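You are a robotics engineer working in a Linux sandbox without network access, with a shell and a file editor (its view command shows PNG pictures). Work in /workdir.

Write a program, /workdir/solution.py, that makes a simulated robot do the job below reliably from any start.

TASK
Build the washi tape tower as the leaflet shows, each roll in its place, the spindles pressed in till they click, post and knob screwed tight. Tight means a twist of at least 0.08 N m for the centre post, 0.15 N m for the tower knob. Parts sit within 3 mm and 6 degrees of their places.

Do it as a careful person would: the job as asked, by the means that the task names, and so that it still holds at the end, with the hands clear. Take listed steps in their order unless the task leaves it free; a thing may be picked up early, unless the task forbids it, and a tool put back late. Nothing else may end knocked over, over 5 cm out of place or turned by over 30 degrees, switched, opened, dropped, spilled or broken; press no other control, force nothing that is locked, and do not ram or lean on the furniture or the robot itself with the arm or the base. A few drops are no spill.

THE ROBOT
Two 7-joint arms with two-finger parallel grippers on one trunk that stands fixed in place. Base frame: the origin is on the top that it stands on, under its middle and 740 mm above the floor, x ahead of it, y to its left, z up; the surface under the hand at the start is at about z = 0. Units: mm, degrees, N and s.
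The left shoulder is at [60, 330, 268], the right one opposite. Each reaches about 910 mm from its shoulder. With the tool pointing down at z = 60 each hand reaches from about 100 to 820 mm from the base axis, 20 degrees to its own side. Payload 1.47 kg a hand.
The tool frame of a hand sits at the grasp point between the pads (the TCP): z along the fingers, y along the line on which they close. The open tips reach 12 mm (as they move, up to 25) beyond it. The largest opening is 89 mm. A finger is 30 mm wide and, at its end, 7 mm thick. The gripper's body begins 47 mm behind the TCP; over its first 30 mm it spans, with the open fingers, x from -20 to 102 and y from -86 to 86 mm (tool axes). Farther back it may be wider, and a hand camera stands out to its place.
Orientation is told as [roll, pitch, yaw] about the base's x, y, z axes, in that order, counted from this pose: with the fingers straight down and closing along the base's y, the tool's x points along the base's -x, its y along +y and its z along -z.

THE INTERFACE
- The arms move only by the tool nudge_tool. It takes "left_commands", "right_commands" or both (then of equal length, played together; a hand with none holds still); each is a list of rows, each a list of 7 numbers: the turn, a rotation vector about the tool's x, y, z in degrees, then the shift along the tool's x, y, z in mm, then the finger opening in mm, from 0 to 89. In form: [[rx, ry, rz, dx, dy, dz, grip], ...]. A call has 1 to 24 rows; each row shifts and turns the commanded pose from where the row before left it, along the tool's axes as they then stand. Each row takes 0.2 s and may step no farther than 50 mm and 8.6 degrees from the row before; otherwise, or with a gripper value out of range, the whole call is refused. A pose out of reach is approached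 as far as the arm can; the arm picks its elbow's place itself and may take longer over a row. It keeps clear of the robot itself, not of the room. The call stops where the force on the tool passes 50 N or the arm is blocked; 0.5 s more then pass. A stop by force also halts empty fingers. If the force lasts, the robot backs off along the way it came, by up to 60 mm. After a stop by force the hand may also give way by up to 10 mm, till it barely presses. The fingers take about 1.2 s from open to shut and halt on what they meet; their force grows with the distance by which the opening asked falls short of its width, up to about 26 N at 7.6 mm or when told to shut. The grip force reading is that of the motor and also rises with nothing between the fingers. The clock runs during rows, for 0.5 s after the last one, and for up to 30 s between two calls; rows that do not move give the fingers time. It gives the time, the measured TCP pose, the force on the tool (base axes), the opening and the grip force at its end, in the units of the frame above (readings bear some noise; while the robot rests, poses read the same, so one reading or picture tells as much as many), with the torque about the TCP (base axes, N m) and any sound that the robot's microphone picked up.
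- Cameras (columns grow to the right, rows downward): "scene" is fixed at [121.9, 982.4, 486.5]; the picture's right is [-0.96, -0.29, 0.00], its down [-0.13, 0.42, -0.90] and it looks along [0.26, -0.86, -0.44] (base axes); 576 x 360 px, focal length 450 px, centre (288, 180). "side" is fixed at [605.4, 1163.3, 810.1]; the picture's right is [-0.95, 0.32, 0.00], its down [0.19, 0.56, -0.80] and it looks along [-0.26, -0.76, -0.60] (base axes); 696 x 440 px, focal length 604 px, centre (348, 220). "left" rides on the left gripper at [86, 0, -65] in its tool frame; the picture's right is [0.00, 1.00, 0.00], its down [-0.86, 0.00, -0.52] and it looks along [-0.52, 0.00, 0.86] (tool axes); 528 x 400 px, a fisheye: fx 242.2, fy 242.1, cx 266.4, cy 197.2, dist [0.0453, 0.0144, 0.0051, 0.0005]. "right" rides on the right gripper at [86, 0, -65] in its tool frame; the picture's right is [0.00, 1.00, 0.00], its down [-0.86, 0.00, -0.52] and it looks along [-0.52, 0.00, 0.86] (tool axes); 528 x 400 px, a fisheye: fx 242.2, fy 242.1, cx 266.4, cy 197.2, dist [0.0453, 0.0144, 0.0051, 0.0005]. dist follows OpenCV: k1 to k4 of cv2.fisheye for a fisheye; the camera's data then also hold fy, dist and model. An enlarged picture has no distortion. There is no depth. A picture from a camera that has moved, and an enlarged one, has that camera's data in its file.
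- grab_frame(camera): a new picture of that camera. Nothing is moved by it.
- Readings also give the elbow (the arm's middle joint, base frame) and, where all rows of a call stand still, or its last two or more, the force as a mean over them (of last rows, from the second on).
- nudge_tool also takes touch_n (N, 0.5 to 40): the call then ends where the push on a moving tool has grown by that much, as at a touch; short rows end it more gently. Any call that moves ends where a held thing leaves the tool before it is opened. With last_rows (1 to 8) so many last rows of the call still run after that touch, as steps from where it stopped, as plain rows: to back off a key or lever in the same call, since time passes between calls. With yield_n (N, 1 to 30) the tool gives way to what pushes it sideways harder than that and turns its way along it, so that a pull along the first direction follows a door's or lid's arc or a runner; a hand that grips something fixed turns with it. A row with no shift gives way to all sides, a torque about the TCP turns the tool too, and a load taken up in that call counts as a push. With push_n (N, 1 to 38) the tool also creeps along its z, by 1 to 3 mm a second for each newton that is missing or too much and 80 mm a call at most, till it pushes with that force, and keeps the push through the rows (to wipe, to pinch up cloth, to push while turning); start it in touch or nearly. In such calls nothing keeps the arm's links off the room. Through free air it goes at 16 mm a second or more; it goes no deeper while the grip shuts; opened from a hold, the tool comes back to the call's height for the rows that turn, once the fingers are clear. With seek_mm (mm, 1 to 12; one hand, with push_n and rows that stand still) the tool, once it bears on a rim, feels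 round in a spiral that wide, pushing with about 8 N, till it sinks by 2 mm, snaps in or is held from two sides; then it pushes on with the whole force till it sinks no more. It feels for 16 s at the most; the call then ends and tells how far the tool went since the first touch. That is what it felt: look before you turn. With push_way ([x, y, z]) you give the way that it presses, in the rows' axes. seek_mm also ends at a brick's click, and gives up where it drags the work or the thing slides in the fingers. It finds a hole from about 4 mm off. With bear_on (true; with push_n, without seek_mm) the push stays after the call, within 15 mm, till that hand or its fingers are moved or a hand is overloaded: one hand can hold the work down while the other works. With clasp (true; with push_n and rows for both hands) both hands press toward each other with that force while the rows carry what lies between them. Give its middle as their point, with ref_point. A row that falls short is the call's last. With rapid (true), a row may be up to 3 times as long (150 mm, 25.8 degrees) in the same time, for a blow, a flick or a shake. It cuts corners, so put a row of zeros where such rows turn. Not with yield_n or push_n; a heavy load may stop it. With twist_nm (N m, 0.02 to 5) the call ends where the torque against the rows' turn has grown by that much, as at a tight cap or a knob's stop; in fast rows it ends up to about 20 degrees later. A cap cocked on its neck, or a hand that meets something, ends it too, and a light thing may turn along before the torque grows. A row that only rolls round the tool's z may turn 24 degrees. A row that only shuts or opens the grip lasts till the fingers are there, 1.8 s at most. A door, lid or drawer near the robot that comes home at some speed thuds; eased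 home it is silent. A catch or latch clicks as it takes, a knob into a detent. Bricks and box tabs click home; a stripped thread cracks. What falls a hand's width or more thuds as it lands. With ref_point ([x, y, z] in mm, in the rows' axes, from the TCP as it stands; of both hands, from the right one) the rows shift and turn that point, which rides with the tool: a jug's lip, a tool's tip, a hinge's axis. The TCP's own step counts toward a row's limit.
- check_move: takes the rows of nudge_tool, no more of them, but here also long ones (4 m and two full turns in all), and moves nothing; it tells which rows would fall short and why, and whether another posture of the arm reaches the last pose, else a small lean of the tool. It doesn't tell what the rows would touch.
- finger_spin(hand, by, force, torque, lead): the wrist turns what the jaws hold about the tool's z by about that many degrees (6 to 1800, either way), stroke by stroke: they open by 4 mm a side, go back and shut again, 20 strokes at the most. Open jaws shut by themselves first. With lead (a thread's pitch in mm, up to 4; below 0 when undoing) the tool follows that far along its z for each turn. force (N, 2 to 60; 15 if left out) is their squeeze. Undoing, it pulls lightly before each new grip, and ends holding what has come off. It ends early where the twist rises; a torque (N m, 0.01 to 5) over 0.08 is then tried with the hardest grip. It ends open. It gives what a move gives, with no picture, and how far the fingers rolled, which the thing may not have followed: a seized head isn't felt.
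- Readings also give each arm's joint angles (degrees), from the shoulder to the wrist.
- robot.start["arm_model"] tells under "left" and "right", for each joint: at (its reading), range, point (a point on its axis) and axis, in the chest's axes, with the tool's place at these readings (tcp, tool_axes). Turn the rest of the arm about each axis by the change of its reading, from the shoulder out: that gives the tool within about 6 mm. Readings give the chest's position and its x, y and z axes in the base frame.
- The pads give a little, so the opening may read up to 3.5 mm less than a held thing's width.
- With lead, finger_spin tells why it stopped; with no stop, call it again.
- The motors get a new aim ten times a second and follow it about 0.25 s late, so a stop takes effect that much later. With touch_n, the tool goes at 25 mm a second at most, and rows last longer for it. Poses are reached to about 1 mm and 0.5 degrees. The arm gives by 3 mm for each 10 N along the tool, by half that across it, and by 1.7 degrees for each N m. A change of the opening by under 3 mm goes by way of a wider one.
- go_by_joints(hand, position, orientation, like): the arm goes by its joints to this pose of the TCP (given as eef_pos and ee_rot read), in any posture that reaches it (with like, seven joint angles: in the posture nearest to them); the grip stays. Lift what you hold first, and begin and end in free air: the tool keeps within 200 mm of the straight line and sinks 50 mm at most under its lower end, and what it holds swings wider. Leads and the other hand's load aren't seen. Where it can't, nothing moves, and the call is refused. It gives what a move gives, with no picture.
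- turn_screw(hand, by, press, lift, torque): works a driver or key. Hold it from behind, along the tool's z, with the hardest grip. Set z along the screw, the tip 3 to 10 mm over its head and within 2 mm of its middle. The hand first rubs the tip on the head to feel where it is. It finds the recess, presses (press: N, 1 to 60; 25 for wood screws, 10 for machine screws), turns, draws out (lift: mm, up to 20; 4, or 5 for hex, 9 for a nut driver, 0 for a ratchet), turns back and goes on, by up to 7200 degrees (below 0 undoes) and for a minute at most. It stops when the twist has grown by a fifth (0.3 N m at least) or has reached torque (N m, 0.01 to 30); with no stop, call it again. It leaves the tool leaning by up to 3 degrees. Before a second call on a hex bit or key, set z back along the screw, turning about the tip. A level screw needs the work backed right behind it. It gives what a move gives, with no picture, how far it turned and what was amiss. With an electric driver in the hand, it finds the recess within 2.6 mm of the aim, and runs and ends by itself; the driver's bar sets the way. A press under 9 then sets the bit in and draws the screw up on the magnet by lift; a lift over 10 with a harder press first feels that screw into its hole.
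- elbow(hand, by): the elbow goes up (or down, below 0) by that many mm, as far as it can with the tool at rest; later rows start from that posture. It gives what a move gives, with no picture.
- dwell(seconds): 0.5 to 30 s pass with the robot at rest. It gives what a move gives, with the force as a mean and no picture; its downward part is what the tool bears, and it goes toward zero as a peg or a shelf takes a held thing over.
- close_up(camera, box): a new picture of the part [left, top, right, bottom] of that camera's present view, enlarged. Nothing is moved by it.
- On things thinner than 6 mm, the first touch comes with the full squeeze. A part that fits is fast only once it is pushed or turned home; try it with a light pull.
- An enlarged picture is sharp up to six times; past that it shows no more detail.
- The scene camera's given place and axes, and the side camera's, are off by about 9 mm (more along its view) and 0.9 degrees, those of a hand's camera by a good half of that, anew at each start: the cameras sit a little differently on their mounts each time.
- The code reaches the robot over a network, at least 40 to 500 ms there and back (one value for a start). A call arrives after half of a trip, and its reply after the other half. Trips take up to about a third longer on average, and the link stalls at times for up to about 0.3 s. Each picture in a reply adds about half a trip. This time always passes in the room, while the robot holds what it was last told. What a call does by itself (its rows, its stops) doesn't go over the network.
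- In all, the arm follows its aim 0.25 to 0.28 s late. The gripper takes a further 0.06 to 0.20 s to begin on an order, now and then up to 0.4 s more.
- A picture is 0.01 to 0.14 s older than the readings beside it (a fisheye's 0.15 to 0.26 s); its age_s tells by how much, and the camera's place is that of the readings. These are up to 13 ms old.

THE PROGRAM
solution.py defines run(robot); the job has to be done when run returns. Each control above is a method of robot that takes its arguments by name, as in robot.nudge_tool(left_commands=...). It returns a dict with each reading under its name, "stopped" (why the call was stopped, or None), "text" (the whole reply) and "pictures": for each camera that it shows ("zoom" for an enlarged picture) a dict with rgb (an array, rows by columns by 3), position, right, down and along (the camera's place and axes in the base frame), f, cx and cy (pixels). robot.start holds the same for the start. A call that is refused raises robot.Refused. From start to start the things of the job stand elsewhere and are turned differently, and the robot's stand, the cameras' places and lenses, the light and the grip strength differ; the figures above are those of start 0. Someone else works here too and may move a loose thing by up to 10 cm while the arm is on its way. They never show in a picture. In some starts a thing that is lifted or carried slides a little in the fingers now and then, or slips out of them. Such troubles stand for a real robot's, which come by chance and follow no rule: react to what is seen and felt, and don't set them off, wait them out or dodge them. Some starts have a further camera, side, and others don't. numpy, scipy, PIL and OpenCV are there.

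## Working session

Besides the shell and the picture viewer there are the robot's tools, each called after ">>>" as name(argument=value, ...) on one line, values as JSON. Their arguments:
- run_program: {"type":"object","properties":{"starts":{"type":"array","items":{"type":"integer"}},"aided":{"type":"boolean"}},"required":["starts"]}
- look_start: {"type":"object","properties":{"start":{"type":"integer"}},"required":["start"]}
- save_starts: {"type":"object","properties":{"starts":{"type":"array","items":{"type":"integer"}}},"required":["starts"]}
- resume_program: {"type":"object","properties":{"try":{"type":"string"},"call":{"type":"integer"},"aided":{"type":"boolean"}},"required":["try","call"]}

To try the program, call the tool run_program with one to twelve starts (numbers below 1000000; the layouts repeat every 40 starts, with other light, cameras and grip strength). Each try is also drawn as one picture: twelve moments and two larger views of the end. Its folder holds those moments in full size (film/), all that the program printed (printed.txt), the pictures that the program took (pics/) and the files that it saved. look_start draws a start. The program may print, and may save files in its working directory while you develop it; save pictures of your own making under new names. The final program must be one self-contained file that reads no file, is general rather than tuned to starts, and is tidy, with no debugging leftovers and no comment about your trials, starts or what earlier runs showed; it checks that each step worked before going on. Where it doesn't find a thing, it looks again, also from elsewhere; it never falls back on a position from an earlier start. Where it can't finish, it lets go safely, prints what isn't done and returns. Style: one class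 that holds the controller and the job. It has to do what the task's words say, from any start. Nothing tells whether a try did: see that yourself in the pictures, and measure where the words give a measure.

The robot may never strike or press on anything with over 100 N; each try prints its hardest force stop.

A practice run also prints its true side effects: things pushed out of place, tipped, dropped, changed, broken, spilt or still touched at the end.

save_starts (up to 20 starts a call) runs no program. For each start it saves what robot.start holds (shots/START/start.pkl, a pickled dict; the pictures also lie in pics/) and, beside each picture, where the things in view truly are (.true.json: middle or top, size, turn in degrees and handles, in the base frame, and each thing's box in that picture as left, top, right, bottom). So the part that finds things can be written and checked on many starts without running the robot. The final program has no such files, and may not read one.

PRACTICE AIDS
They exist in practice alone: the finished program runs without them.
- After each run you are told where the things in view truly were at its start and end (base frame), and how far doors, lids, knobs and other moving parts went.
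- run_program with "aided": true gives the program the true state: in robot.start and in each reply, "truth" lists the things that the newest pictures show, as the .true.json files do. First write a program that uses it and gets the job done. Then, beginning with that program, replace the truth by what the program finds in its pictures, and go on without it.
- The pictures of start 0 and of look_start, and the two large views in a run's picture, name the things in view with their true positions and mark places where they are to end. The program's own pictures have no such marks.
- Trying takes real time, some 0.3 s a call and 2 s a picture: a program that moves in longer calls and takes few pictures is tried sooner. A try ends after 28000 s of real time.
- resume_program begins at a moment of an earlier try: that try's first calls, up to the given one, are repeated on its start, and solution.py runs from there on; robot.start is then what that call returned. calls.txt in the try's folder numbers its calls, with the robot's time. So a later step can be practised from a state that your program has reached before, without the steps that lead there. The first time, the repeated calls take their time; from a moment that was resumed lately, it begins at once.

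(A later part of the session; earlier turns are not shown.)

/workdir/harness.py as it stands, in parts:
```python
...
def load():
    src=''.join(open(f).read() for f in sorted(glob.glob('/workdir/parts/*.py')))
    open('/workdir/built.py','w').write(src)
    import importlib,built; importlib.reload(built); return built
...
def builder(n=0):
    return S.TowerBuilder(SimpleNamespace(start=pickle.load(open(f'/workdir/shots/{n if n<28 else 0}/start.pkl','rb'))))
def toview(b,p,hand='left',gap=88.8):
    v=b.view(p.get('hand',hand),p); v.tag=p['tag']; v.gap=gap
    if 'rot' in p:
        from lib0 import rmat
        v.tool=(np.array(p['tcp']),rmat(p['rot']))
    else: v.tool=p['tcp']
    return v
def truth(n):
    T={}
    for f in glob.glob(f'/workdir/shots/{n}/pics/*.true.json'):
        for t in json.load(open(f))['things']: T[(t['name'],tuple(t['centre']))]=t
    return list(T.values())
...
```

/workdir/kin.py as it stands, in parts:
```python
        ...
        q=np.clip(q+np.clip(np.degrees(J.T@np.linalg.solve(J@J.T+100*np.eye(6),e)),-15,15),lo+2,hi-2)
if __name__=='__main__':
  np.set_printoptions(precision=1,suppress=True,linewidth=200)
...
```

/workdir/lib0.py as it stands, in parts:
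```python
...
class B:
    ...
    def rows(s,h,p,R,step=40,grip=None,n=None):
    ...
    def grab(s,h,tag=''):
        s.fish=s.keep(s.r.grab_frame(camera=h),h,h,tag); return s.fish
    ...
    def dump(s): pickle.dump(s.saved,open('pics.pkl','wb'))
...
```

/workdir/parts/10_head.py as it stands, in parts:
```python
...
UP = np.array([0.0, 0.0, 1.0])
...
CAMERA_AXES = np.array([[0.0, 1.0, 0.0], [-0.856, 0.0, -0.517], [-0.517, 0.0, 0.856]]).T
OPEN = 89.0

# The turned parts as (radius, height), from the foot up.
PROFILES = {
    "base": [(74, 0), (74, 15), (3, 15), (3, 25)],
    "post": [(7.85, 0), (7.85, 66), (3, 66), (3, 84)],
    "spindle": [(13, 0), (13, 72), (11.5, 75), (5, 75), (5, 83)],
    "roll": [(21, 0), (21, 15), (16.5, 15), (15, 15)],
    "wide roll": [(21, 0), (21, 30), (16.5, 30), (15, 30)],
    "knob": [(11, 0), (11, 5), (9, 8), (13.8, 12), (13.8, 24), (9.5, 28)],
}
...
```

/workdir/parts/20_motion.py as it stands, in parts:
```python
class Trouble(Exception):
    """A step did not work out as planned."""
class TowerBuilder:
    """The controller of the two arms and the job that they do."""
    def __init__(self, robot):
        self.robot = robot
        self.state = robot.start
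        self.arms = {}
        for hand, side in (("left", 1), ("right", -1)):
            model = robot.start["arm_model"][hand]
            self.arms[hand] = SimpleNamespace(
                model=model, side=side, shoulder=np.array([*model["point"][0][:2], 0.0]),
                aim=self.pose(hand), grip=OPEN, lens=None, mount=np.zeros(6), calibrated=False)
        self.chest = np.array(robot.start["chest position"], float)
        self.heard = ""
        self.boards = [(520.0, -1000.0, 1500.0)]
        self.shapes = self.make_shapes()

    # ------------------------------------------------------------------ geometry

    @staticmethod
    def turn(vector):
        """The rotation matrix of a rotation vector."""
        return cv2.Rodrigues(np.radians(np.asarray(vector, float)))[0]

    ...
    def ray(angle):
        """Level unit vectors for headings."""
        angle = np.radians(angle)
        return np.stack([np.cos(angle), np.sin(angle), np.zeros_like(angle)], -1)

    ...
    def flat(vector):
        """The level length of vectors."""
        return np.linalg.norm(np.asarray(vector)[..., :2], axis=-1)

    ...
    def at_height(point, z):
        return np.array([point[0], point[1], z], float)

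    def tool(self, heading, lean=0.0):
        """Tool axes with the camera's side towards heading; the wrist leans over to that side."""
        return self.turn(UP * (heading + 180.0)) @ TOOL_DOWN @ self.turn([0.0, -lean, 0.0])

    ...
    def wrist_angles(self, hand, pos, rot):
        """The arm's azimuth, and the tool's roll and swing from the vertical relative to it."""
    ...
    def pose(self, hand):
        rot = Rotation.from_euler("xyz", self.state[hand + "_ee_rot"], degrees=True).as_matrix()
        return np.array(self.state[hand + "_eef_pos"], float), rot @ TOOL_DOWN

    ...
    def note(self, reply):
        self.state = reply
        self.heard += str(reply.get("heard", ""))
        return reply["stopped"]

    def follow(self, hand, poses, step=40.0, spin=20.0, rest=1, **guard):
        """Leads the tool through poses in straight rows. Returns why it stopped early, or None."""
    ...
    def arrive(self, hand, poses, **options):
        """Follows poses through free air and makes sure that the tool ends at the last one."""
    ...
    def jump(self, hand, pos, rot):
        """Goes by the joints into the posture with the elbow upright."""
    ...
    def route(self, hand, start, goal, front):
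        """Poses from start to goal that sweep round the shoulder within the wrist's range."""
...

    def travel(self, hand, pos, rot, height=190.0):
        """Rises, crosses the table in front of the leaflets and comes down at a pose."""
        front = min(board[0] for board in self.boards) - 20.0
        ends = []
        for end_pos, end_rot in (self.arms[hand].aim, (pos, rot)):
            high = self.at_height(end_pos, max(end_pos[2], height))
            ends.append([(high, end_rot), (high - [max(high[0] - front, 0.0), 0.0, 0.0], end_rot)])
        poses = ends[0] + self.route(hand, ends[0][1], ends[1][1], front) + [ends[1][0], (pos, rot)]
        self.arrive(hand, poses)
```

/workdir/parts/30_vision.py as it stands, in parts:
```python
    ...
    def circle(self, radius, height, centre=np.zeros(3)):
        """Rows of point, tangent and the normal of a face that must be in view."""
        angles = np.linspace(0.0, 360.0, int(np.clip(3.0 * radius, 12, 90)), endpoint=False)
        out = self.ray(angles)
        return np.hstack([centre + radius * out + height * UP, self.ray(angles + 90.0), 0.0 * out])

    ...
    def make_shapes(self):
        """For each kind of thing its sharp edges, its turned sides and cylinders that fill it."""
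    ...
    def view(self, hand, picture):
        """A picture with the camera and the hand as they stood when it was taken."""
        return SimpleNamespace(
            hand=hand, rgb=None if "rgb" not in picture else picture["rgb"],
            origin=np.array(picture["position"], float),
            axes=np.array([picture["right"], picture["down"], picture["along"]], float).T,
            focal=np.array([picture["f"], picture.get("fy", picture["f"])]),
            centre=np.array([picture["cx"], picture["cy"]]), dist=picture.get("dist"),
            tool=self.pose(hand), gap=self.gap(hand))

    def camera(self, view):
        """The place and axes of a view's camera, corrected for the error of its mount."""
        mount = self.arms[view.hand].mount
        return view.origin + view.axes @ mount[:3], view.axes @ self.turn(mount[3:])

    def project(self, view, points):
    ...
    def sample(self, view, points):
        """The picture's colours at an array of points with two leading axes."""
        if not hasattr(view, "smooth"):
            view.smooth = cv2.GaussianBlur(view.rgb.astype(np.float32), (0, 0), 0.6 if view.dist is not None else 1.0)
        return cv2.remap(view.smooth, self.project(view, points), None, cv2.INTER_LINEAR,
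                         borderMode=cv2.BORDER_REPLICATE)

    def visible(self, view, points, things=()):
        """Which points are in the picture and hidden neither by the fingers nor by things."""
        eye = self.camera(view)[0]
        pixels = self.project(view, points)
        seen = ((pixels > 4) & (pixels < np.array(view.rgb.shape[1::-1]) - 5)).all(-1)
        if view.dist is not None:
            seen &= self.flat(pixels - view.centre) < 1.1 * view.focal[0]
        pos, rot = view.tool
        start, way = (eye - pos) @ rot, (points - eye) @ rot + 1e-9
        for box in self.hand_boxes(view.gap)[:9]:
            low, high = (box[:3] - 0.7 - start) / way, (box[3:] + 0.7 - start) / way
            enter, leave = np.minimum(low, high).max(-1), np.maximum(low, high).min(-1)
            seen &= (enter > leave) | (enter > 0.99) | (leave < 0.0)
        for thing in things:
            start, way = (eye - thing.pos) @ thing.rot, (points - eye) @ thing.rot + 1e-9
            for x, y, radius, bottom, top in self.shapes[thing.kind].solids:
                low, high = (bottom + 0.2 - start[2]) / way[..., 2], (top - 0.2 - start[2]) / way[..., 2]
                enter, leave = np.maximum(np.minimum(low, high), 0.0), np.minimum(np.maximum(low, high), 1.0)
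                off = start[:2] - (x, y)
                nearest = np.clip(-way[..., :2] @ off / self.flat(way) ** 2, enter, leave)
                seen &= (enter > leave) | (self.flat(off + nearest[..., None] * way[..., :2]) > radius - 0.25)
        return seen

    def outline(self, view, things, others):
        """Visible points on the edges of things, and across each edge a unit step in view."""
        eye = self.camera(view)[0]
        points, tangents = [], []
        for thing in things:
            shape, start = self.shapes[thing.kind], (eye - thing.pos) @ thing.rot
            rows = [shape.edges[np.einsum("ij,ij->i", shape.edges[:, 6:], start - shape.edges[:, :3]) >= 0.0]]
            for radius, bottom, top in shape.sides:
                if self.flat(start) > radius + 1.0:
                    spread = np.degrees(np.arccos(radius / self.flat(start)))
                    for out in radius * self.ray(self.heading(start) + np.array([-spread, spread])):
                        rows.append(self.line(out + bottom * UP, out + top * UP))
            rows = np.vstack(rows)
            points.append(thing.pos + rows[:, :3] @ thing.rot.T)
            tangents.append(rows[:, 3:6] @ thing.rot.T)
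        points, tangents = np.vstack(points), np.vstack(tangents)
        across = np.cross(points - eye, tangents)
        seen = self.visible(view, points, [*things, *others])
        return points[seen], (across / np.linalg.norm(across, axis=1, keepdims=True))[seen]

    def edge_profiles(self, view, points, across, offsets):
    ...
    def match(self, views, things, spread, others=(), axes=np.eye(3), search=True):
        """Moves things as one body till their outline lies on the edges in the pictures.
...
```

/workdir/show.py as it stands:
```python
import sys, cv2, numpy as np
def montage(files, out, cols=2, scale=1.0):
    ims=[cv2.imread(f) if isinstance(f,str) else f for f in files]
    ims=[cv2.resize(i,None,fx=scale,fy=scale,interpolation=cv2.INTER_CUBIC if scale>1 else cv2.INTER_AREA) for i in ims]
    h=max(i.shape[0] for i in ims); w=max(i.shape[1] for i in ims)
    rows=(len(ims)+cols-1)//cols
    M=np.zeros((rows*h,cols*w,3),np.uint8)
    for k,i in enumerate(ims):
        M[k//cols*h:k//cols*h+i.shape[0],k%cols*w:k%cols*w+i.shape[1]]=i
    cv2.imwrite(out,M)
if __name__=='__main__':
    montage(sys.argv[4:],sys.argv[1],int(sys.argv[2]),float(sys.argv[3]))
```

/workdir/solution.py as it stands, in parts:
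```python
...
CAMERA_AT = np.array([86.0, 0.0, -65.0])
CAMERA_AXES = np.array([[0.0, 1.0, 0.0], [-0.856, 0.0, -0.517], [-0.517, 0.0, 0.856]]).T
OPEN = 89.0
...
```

View /workdir/v/a.png

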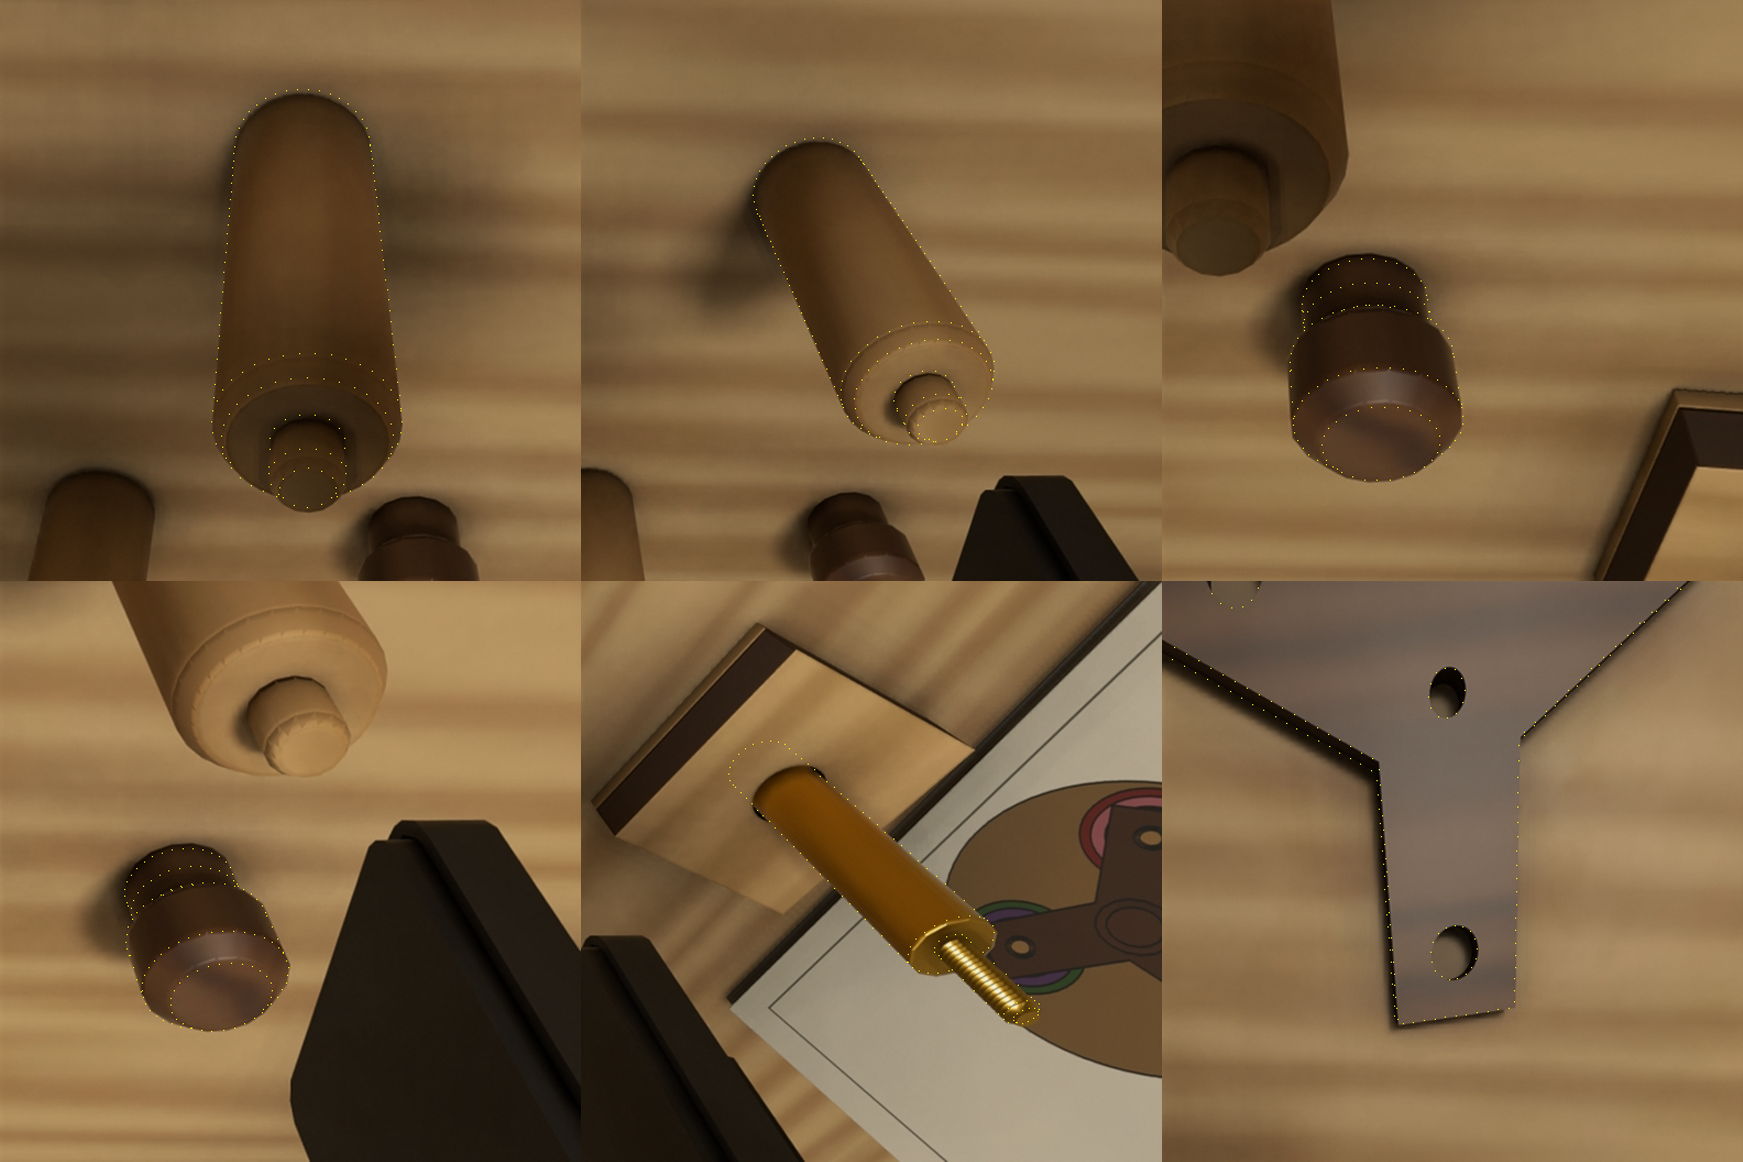

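```bash
cd /workdir && python3 - <<'E'
s=open('parts/10_head.py').read()
s=s.replace('''(3, 66), (3, 84)],''','''(3, 66), (3, 82.5), (2, 84)],''')
s=s.replace('''[(13, 0), (13, 72), (11.5, 75), (5, 75), (5, 83)]''','''[(13, 0.5), (13, 72), (11.4, 75), (5, 75), (5, 81), (3.8, 83)]''')
s=s.replace('''[(11, 0), (11, 5), (9, 8), (13.8, 12), (13.8, 24), (9.5, 28)]''','''[(11, 0), (11, 6), (9.5, 8.5), (13.8, 12), (13.8, 24), (9.8, 28)]''')
s=s.replace('OPEN = 89.0\n','''OPEN = 89.0

# The map of the table: its cell size and the x and y of its cells.
CELL = 2.0
MAP_X, MAP_Y = np.arange(-40.0, 760.0, CELL), np.arange(-640.0, 1000.0, CELL)
''')
open('parts/10_head.py','w').write(s)
s=open('parts/30_vision.py').read()
s=s.replace('''            seen &= (enter > leave) | (enter > 0.99) | (leave < 0.0)
        for thing in things:
''','''            seen &= (enter > leave) | (enter > 0.99) | (leave < 0.0)
        return seen & self.in_sight(eye, points, things)

    def in_sight(self, eye, points, things):
        seen = np.ones(points.shape[:-1], bool)
        for thing in things:
''')
s=s.replace('''    def outline(self, view, things, others):
        """Visible points on the edges of things, and across each edge a unit step in view."""
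        eye = self.camera(view)[0]
''','''    def contours(self, eye, things):
        """Points on the edges of things as seen from eye, and across each edge a unit step."""
''')
s=s.replace('''        seen = self.visible(view, points, [*things, *others])
        return points[seen], (across / np.linalg.norm(across, axis=1, keepdims=True))[seen]
''','''        return points, across / np.linalg.norm(across, axis=1, keepdims=True)

    def outline(self, view, things, others):
        points, across = self.contours(self.camera(view)[0], things)
        seen = self.visible(view, points, [*things, *others])
        return points[seen], across[seen]
''')
open('parts/30_vision.py','w').write(s)
s=open('parts/20_motion.py').read()
s=s.replace('''        self.shapes = self.make_shapes()
''','''        self.shapes = self.make_shapes()
        self.fixtures = [self.thing("column", arm.shoulder) for arm in self.arms.values()]
        self.fixtures.append(self.thing("column", np.zeros(3)))
''')
open('parts/20_motion.py','w').write(s)
E
cat > parts/40_scan.py <<'E'
    # ------------------------------------------------------------------ searching the table

    def plan_view(self, view):
        """The picture laid onto the table: its edges, by their doubled angle, and their weight."""
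        if not hasattr(view, "plan"):
            eye, span = self.camera(view)[0], np.arange(-240, 241) * CELL
            around = np.dstack([*np.meshgrid(span, span), np.full((481, 481), -eye[2])])
            colours = self.sample(view, eye + around)
            slope = cv2.Sobel(colours, -1, 1, 0) + 1j * cv2.Sobel(colours, -1, 0, 1)
            edge = (slope ** 2).sum(2) / (4.0 * (colours.mean(2) + 25.0)) ** 2
            edge /= np.abs(edge) + 0.12 * np.sqrt(np.abs(edge)) + 1e-6
            weight = np.clip(1.0 - (self.flat(around) / (1.3 * eye[2])) ** 2, 0.0, 1.0)
            weight[weight > 0] *= self.visible(view, (eye + around)[weight > 0], self.fixtures)
            weight = cv2.erode(weight, np.ones((5, 5)))
            view.plan = np.dstack([edge.real * weight, edge.imag * weight, weight]).astype(np.float32)
        return view.plan

    def level(self, view, z, x=MAP_X[None], y=MAP_Y[:, None]):
        """The edges and weights of a view at points of height z, by default at the map's cells."""
        eye = self.camera(view)[0]
        scale = eye[2] / (eye[2] - z) / CELL
        u, v = np.broadcast_arrays((x - eye[0]) * scale + 240, (y - eye[1]) * scale + 240)
        return cv2.remap(self.plan_view(view), u.astype(np.float32), v.astype(np.float32), cv2.INTER_LINEAR)

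    def scan(self, views, kind, rot, z, levels):
        """For each cell of the map, how well the edges fit a thing that lies there."""
        thing, eye = self.thing(kind, z * UP, rot), 1e4 * UP + 1.0
        points, across = self.contours(eye, [thing])
        keep = self.in_sight(eye, points, [thing]) & (points[:, 2] > 3.0)
        points, normals = points[keep], (across[keep, 0] + 1j * across[keep, 1]) ** 2
        score = 0.0
        heights = np.round(points[:, 2] / 5.0) * 5.0
        half = int(self.flat(points).max() / CELL) + 2
        for height in np.unique(heights):
            if height not in levels:
                total = sum(self.level(view, height) for view in views)
                levels[height] = total[..., :2] / (total[..., 2:] + 0.25)
            kernel = np.zeros((2 * half + 1,) * 2, complex)
            cells = np.rint(points[heights == height, 1::-1] / CELL).astype(int) + half
            np.add.at(kernel, tuple(cells.T), normals[heights == height] / len(points))
            score += cv2.filter2D(levels[height][..., 0], -1, kernel.real)
            score += cv2.filter2D(levels[height][..., 1], -1, kernel.imag)
        radius, bottom, top = (self.shapes[kind].sides or [(0, 0, 0)])[0]
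        if rot[2, 2] > 0.9 and top - bottom > 50.0:
            sides, weight = 0.0, 2.0
            for view in views:
                eye = self.camera(view)[0]
                out = (MAP_X[None] - eye[0]) + 1j * (MAP_Y[:, None] - eye[1]) + 1e-3
                side = (1j * out / np.abs(out)).astype(np.complex64)
                normal = side ** 2
                for sign in (-radius, radius):
                    for height in (25.0, 40.0, 55.0, 68.0):
                        edge = self.level(view, height, MAP_X + sign * side.real, MAP_Y[:, None] + sign * side.imag)
                        sides += edge[..., 0] * normal.real + edge[..., 1] * normal.imag
                        weight += edge[..., 2]
            score = 0.4 * score + 0.6 * sides / weight
        return score

    def candidates(self, views, kind, poses, count, levels, allowed=True):
        """The best places for a thing in any of these poses, each a turn and a height."""
        scores = np.array([self.scan(views, kind, rot, z, levels) for rot, z in poses])
        best, found = scores.max(0) * allowed, []
        for _ in range(count):
            row, column = np.unravel_index(best.argmax(), best.shape)
            rot, z = poses[scores[:, row, column].argmax()]
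            found.append(self.thing(kind, [MAP_X[column], MAP_Y[row], z], rot))
            found[-1].score = best[row, column]
            cv2.circle(best, (int(column), int(row)), 10, 0.0, -1)
        return found

E
cat > t3.py <<'E'
from harness import *
np.set_printoptions(precision=1,suppress=True,linewidth=170)
def calibrated(n,run):
    b=builder(n); T=truth(n)
    P=pickle.load(open(f'runs/{run}_start{n}/pics.pkl','rb')); V=[toview(b,p) for p in P]
    t=time.time()
    v=[v for v in V if v.tag=='survey'][1]
    c=b.candidates([v],'base',[(b.turn([0,0,a]),0) for a in range(0,120,6)],2,{}); del v.plan
    print(n,'base',[(x.pos,round(float(x.score),2)) for x in c],round(time.time()-t,1))
    base=c[0]; rows=[];rhs=[]; C=[v for v in V if v.tag=='cal']
    for v in C:
        th=b.thing('base',base.pos,base.rot); q=b.match([v],[th],[7,7,5,0,0,3]); 
        rows.append(np.hstack([v.axes,-np.eye(3)[:,:2]])); rhs.append(-th.pos); print(th.pos,round(q,2),end=' ')
    x=np.linalg.lstsq(np.vstack(rows),np.concatenate(rhs),rcond=None)[0]
    b.arms['left'].mount[:3]=x[:3]; th.pos=np.r_[x[3:],0]
    q=b.match(C,[th],[2,2,1,0,0,1,4,4,4,.6,.6,.6],search=False); print(round(q,2),th.pos,np.round(b.arms['left'].mount,2).tolist())
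    return b,th,[v for v in V if v.tag=='survey'],T
if __name__=='__main__':
  for n in(1,2,4,6):
    b,base,V,T=calibrated(n,'012'); lv={}; ims=[]
    for kind,z,cnt in(('roll',0,13),('wide roll',0,3),('spindle',0,6),('post',4,3),('knob',0,3),('plate',0,2)):
        t=time.time()
        poses=[(b.turn([0,0,a]),z) for a in (range(0,120,6) if kind=='plate' else [0])]
        c=b.candidates(V,kind,poses,cnt,lv)
        def near(x):
            k=min(T,key=lambda t:b.flat(x.pos-t['centre'])); d=b.flat(x.pos-k['centre'])
            return f"{k['name'].split()[-1][:4]}{d:.0f}" if d<20 else str(x.pos[:2].astype(int))
        print(' ',kind,' '.join(f'{x.score:.2f}:{near(x)}' for x in c),round(time.time()-t,1))
        if kind in('roll','spindle','post','knob'): ims.append(np.clip(b.scan(V,kind,np.eye(3),z,lv)*500,0,255).astype(np.uint8)[...,None].repeat(3,2))
  montage(ims,'v/a.png',4,1)
E
python3 t3.py
```

```text
1 base [(array([222., 386.,   0.]), 0.45), (array([224., 340.,   0.]), 0.28)] 4.7
[229.1 377.4   6.8] 0.75 [233.3 385.2   8. ] 0.7 [230.  389.    7.4] 0.69 [222.4 383.4   8.4] 0.76 0.74 [229.7 382.5  -0.3] [-0.97, -0.29, 9.53, -0.24, 0.76, -0.27]
  roll 0.68:roll1 0.65:roll1 0.64:roll0 0.63:roll1 0.61:roll1 0.60:roll1 0.58:[194 358] 0.57:[230 428] 0.57:roll1 0.57:[272 364] 0.56:roll1 0.56:roll1 0.55:roll0 4.0
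  wide roll 0.56:roll1 0.48:roll10 0.44:roll9 0.1
  spindle 0.46:spin1 0.44:spin2 0.40:[270 138] 0.37:roll5 0.30:[518 298] 0.30:[292 256] 1.1
  post 0.44:post0 0.30:[288 256] 0.27:[346 578] 0.8
  knob 0.48:[448 368] 0.44:roll1 0.44:roll7 0.2
  plate 0.45:plat9 0.18:base2 1.4
2 base [(array([428., 414.,   0.]), 0.47), (array([458., 378.,   0.]), 0.28)] 3.9
[420.1 411.6   1.1] 0.7 [423.5 407.3   1.9] 0.72 [428.6 410.8   0.7] 0.69 [425.6 415.6   0.9] 0.72 0.71 [424.4 411.2   0.9] [-2.63, 3.29, 0.85, 0.34, -0.23, -0.22]
  roll 0.64:roll1 0.62:roll1 0.61:roll1 0.60:roll2 0.59:roll1 0.59:roll0 0.58:roll1 0.57:roll1 0.56:roll0 0.56:[410 370] 0.56:[470 416] 0.55:[396 444] 0.53:roll1 4.1
  wide roll 0.52:roll2 0.43:[466 420] 0.42:[406 370] 0.1
  spindle 0.44:spin1 0.44:spin1 0.34:[340 256] 0.33:[312 260] 0.32:roll2 0.31:roll3 1.1
  post 0.42:post1 0.33:[276 630] 0.31:[328 920] 0.8
  knob 0.51:[422 172] 0.46:roll1 0.44:[396 448] 0.2
  plate 0.39:plat10 0.19:base2 1.4
4 base [(array([406.,  92.,   0.]), 0.51), (array([428., 132.,   0.]), 0.3)] 4.7
[403.5  81.6   6.1] 0.72 [412.5  84.7   7.7] 0.72 [414.   92.2   5.4] 0.7 [403.7  92.    5.5] 0.72 0.72 [408.9  86.9  -0.4] [5.79, 2.42, 8.36, 0.07, -0.38, 0.48]
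  roll 0.64:roll2 0.64:roll2 0.63:roll2 0.63:roll1 0.63:roll1 0.61:roll0 0.61:roll1 0.57:roll1 0.57:[452  88] 0.57:[386  50] 0.56:[388 128] 0.56:roll2 0.52:roll3 3.9
  wide roll 0.52:roll1 0.45:roll10 0.45:roll11 0.1
  spindle 0.48:spin1 0.45:spin1 0.39:roll3 0.37:[ 510 -106] 0.32:roll5 0.31:roll3 1.1
  post 0.46:post1 0.29:[282 324] 0.28:[332 100] 1.0
  knob 0.55:[292 146] 0.48:roll0 0.47:roll1 0.2
  plate 0.49:plat7 0.20:base0 1.0
6 base [(array([286.,  -8.,   0.]), 0.48), (array([280., -54.,   0.]), 0.31)] 4.6
[285.6  -5.1   3.3] 0.73 [282.4  -5.3   2.8] 0.72 [288.1 -10.6   3.7] 0.35 [287.1  -8.8   3.6] 0.72 0.71 [284.2  -7.6   0.6] [-2.33, -2.19, 2.18, -0.02, -0.05, -0.37]
  roll 0.67:roll1 0.64:roll1 0.64:roll1 0.62:roll0 0.61:roll1 0.60:roll0 0.59:roll2 0.58:[292  40] 0.57:roll1 0.57:[242 -22] 0.57:roll1 0.56:[322 -34] 0.52:roll0 4.0
  wide roll 0.45:roll1 0.45:roll6 0.45:roll6 0.1
  spindle 0.41:spin0 0.39:roll3 0.35:[ 362 -324] 0.32:roll5 0.31:roll12 0.30:[492   2] 1.1
  post 0.43:post1 0.26:[ 368 -190] 0.26:[362  18] 0.7
  knob 0.50:[ 398 -226] 0.48:roll1 0.46:[320 -36] 0.2
  plate 0.47:plat8 0.19:base0 1.3
```

View /workdir/v/a.png

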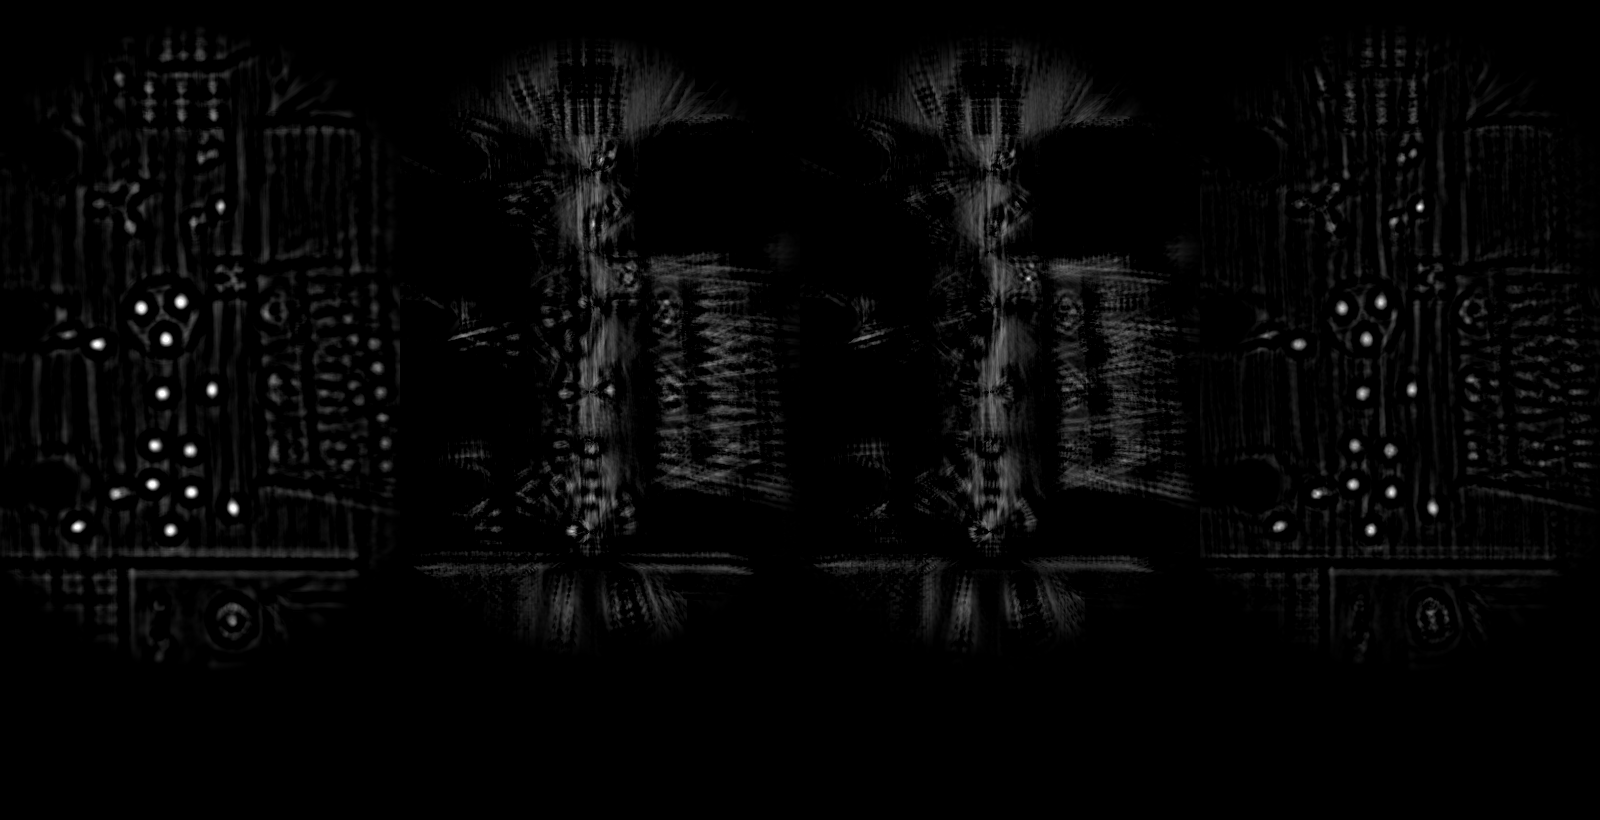

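```bash
cd /workdir && python3 - <<'E'
s=open('parts/20_motion.py').read()
s=s.replace('''                aim=self.pose(hand), grip=OPEN, lens=None, mount=np.zeros(6), calibrated=False)''','''                aim=self.pose(hand), grip=OPEN, lens=self.view(hand, robot.start["pictures"][hand]),
                mount=np.zeros(6), calibrated=False, parked=False)''')
s=s.replace('''        self.boards = [(520.0, -1000.0, 1500.0)]
''','''        self.boards = np.full(len(MAP_Y), 480.0)
        self.base = None
''')
a=s.index("    def travel(")
s=s[:a]+'''    def way_to(self, hand, pos, rot, height):
        """Poses that rise, cross the table in front of the leaflets and come down at a pose."""
        front = self.boards.min() + 0.55 * (height - 100.0) - 90.0
        ends = []
        for end_pos, end_rot in (self.arms[hand].aim, (pos, rot)):
            high = self.at_height(end_pos, max(end_pos[2], height))
            ends.append([(high, end_rot), (high - [max(high[0] - front, 0.0), 0.0, 0.0], end_rot)])
        return ends[0] + self.route(hand, ends[0][1], ends[1][1], front) + [ends[1][0], (pos, rot)]

    def travel(self, hand, pos, rot, height=200.0):
        """Goes to a pose over the top of all things, with the other arm out of the way."""
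        for other in self.arms:
            if other != hand:
                self.park(other)
        self.arms[hand].parked = False
        self.arrive(hand, self.way_to(hand, pos, rot, height))

    def park(self, hand):
        """Takes an arm up and to its own side, with the elbow upright."""
        arm = self.arms[hand]
        if arm.parked:
            return
        pos, rot = arm.aim
        near = arm.shoulder + 330.0 * self.ray(self.heading(pos - arm.shoulder)) + 330.0 * UP
        self.follow(hand, [(self.at_height(pos, max(pos[2], 260.0)), rot), (near, rot)])
        place = arm.shoulder + 320.0 * self.ray(50.0 * arm.side) + 330.0 * UP, self.tool(50.0 * arm.side)
        if not self.jump(hand, *place):
            self.arrive(hand, self.way_to(hand, *place, 330.0))
        arm.parked = True

'''
open('parts/20_motion.py','w').write(s)
s=open('parts/30_vision.py').read()
s=s.replace('''rgb=None if "rgb" not in picture else picture["rgb"],''','''rgb=picture["rgb"],''')
s=s.replace('''    def camera(self, view):''','''    def grab(self, hand):
        reply = self.robot.grab_frame(camera=hand)
        self.note(reply)
        return self.view(hand, reply["pictures"][hand])

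    def zoom(self, hand, things, margin=8.0):
        """An enlarged picture of things."""
        lens, (pos, rot) = self.arms[hand].lens, self.pose(hand)
        lens.origin, lens.axes = pos + rot @ CAMERA_AT, rot @ CAMERA_AXES
        points, across = self.contours(lens.origin, things)
        pixels = self.project(lens, np.vstack([points + margin * across, points - margin * across]))
        size = np.array(lens.rgb.shape[1::-1]) - 1
        low, high = np.clip(pixels.min(0), 0, size), np.clip(pixels.max(0), 0, size)
        side = np.clip((high - low).max(), 80, 300)
        low = np.clip((low + high - side) / 2, 0, size - side)
        reply = self.robot.close_up(camera=hand, box=[int(value) for value in (*low, *(low + side))])
        self.note(reply)
        return self.view(hand, reply["pictures"]["zoom"])

    def camera(self, view):''')
open('parts/30_vision.py','w').write(s)
E
cat > parts/50_survey.py <<'E'
    # ------------------------------------------------------------------ finding the parts

    def viewpoint(self, hand, pos, rot):
        """Travels to a pose, or to the nearest one at an easy distance from the shoulder."""
        shoulder = self.arms[hand].shoulder
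        radius = np.clip(self.flat(pos - shoulder), 270.0, 640.0)
        pos = self.at_height(shoulder + radius * self.ray(self.heading(pos - shoulder)), pos[2])
        roll = self.wrist_angles(hand, pos, rot)[1]
        self.travel(hand, pos, self.turn(UP * (np.clip(roll, -150.0, 150.0) - roll)) @ rot)

    def find_base(self):
        """Looks for the base till one picture shows it clearly."""
        poses = [(self.turn(UP * angle), 0.0) for angle in range(0, 120, 6)]
        for x, y, heading in ((330, 330, -90), (330, 120, 90), (330, 0, -90), (330, 480, 90),
                              (330, -100, 90), (330, 600, -90), (400, 200, 0), (400, -100, 0)):
            self.viewpoint("left", np.array([x, y, 320.0]), self.tool(heading))
            view = self.grab("left")
            base = self.candidates([view], "base", poses, 1, {})[0]
            if base.score > 0.33 and self.match([self.zoom("left", [base], 15.0)], [base], [4, 4, 6, 0, 0, 2]) > 0.55:
                base.pos[2] = 0.0
                return base
        raise Trouble("the base is not to be seen")

    def calibrate(self, hand):
        """Finds the error of a hand camera's mount from views of the base from all round."""
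        arm, base = self.arms[hand], self.base
        azimuth = self.heading(base.pos - arm.shoulder)
        views, rows, places = [], [], []
        for roll, height, lean in ((-135, 200, 0), (-45, 260, -25), (45, 200, 0), (135, 280, 0), (0, 220, -15), (90, 240, 15)):
            self.viewpoint(hand, self.at_height(base.pos + 30.0 * self.ray(azimuth + roll), height),
                           self.tool(azimuth + roll, lean))
            view, seen = self.zoom(hand, [base], 15.0), self.thing("base", base.pos, base.rot)
            if max(self.match([view], [seen], [spread, spread, 5, 0, 0, 2]) for spread in (8, 3)) > 0.55:
                views.append(view)
                rows.append(np.hstack([view.axes, -np.eye(3)[:, :2]]))
                places.append(seen.pos)
                base.rot = seen.rot
            if len(views) == 4:
                break
        if len(views) < 3:
            raise Trouble("the base is not where it was seen")
        solution = np.linalg.lstsq(np.vstack(rows), -np.concatenate(places), rcond=None)[0]
        arm.mount[:3] += solution[:3]
        base.pos = self.at_height(solution[3:], 0.0)
        if self.match(views, [base], [2, 2, 0, 0, 0, 1, 4, 4, 4, 0.6, 0.6, 0.6], search=False) < 0.55:
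            raise Trouble("the views of the base do not agree")
        arm.calibrated = True

    def survey_views(self, shift=0.0):
        """Pictures of the whole table round the base, from both directions."""
        views = []
        for x, y, heading in ((90, 330, -70), (-70, 130, -110), (90, -60, -70), (-70, -260, -110), (70, -380, -80),
                              (-90, -230, 110), (90, -50, 70), (-90, 130, 110), (90, 300, 70), (-70, 420, 100)):
            x, y = np.clip(self.base.pos[0], 310.0, 390.0) + x, self.base.pos[1] + y
            self.viewpoint("left", np.array([x, y + shift, 300.0]), self.tool(heading + 0.2 * shift))
            views.append(self.grab("left"))
        return views

E
cat > exp_survey.py <<'E'

import pickle
def run(robot):
    b=TowerBuilder(robot)
    b.park('right'); b.park('left')
    b.base=b.find_base(); b.calibrate('left')
    print(b.base.pos.round(1),b.arms['left'].mount.round(2),b.state['time'])
    V=b.survey_views()
    for v in V: v.__dict__.pop('smooth',None)
    pickle.dump((V,b.base,b.arms['left'].mount),open('views.pkl','wb'))
E
cat parts/*.py exp_survey.py > solution.py && python3 -c "import solution"
```

```text
(no output)
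```

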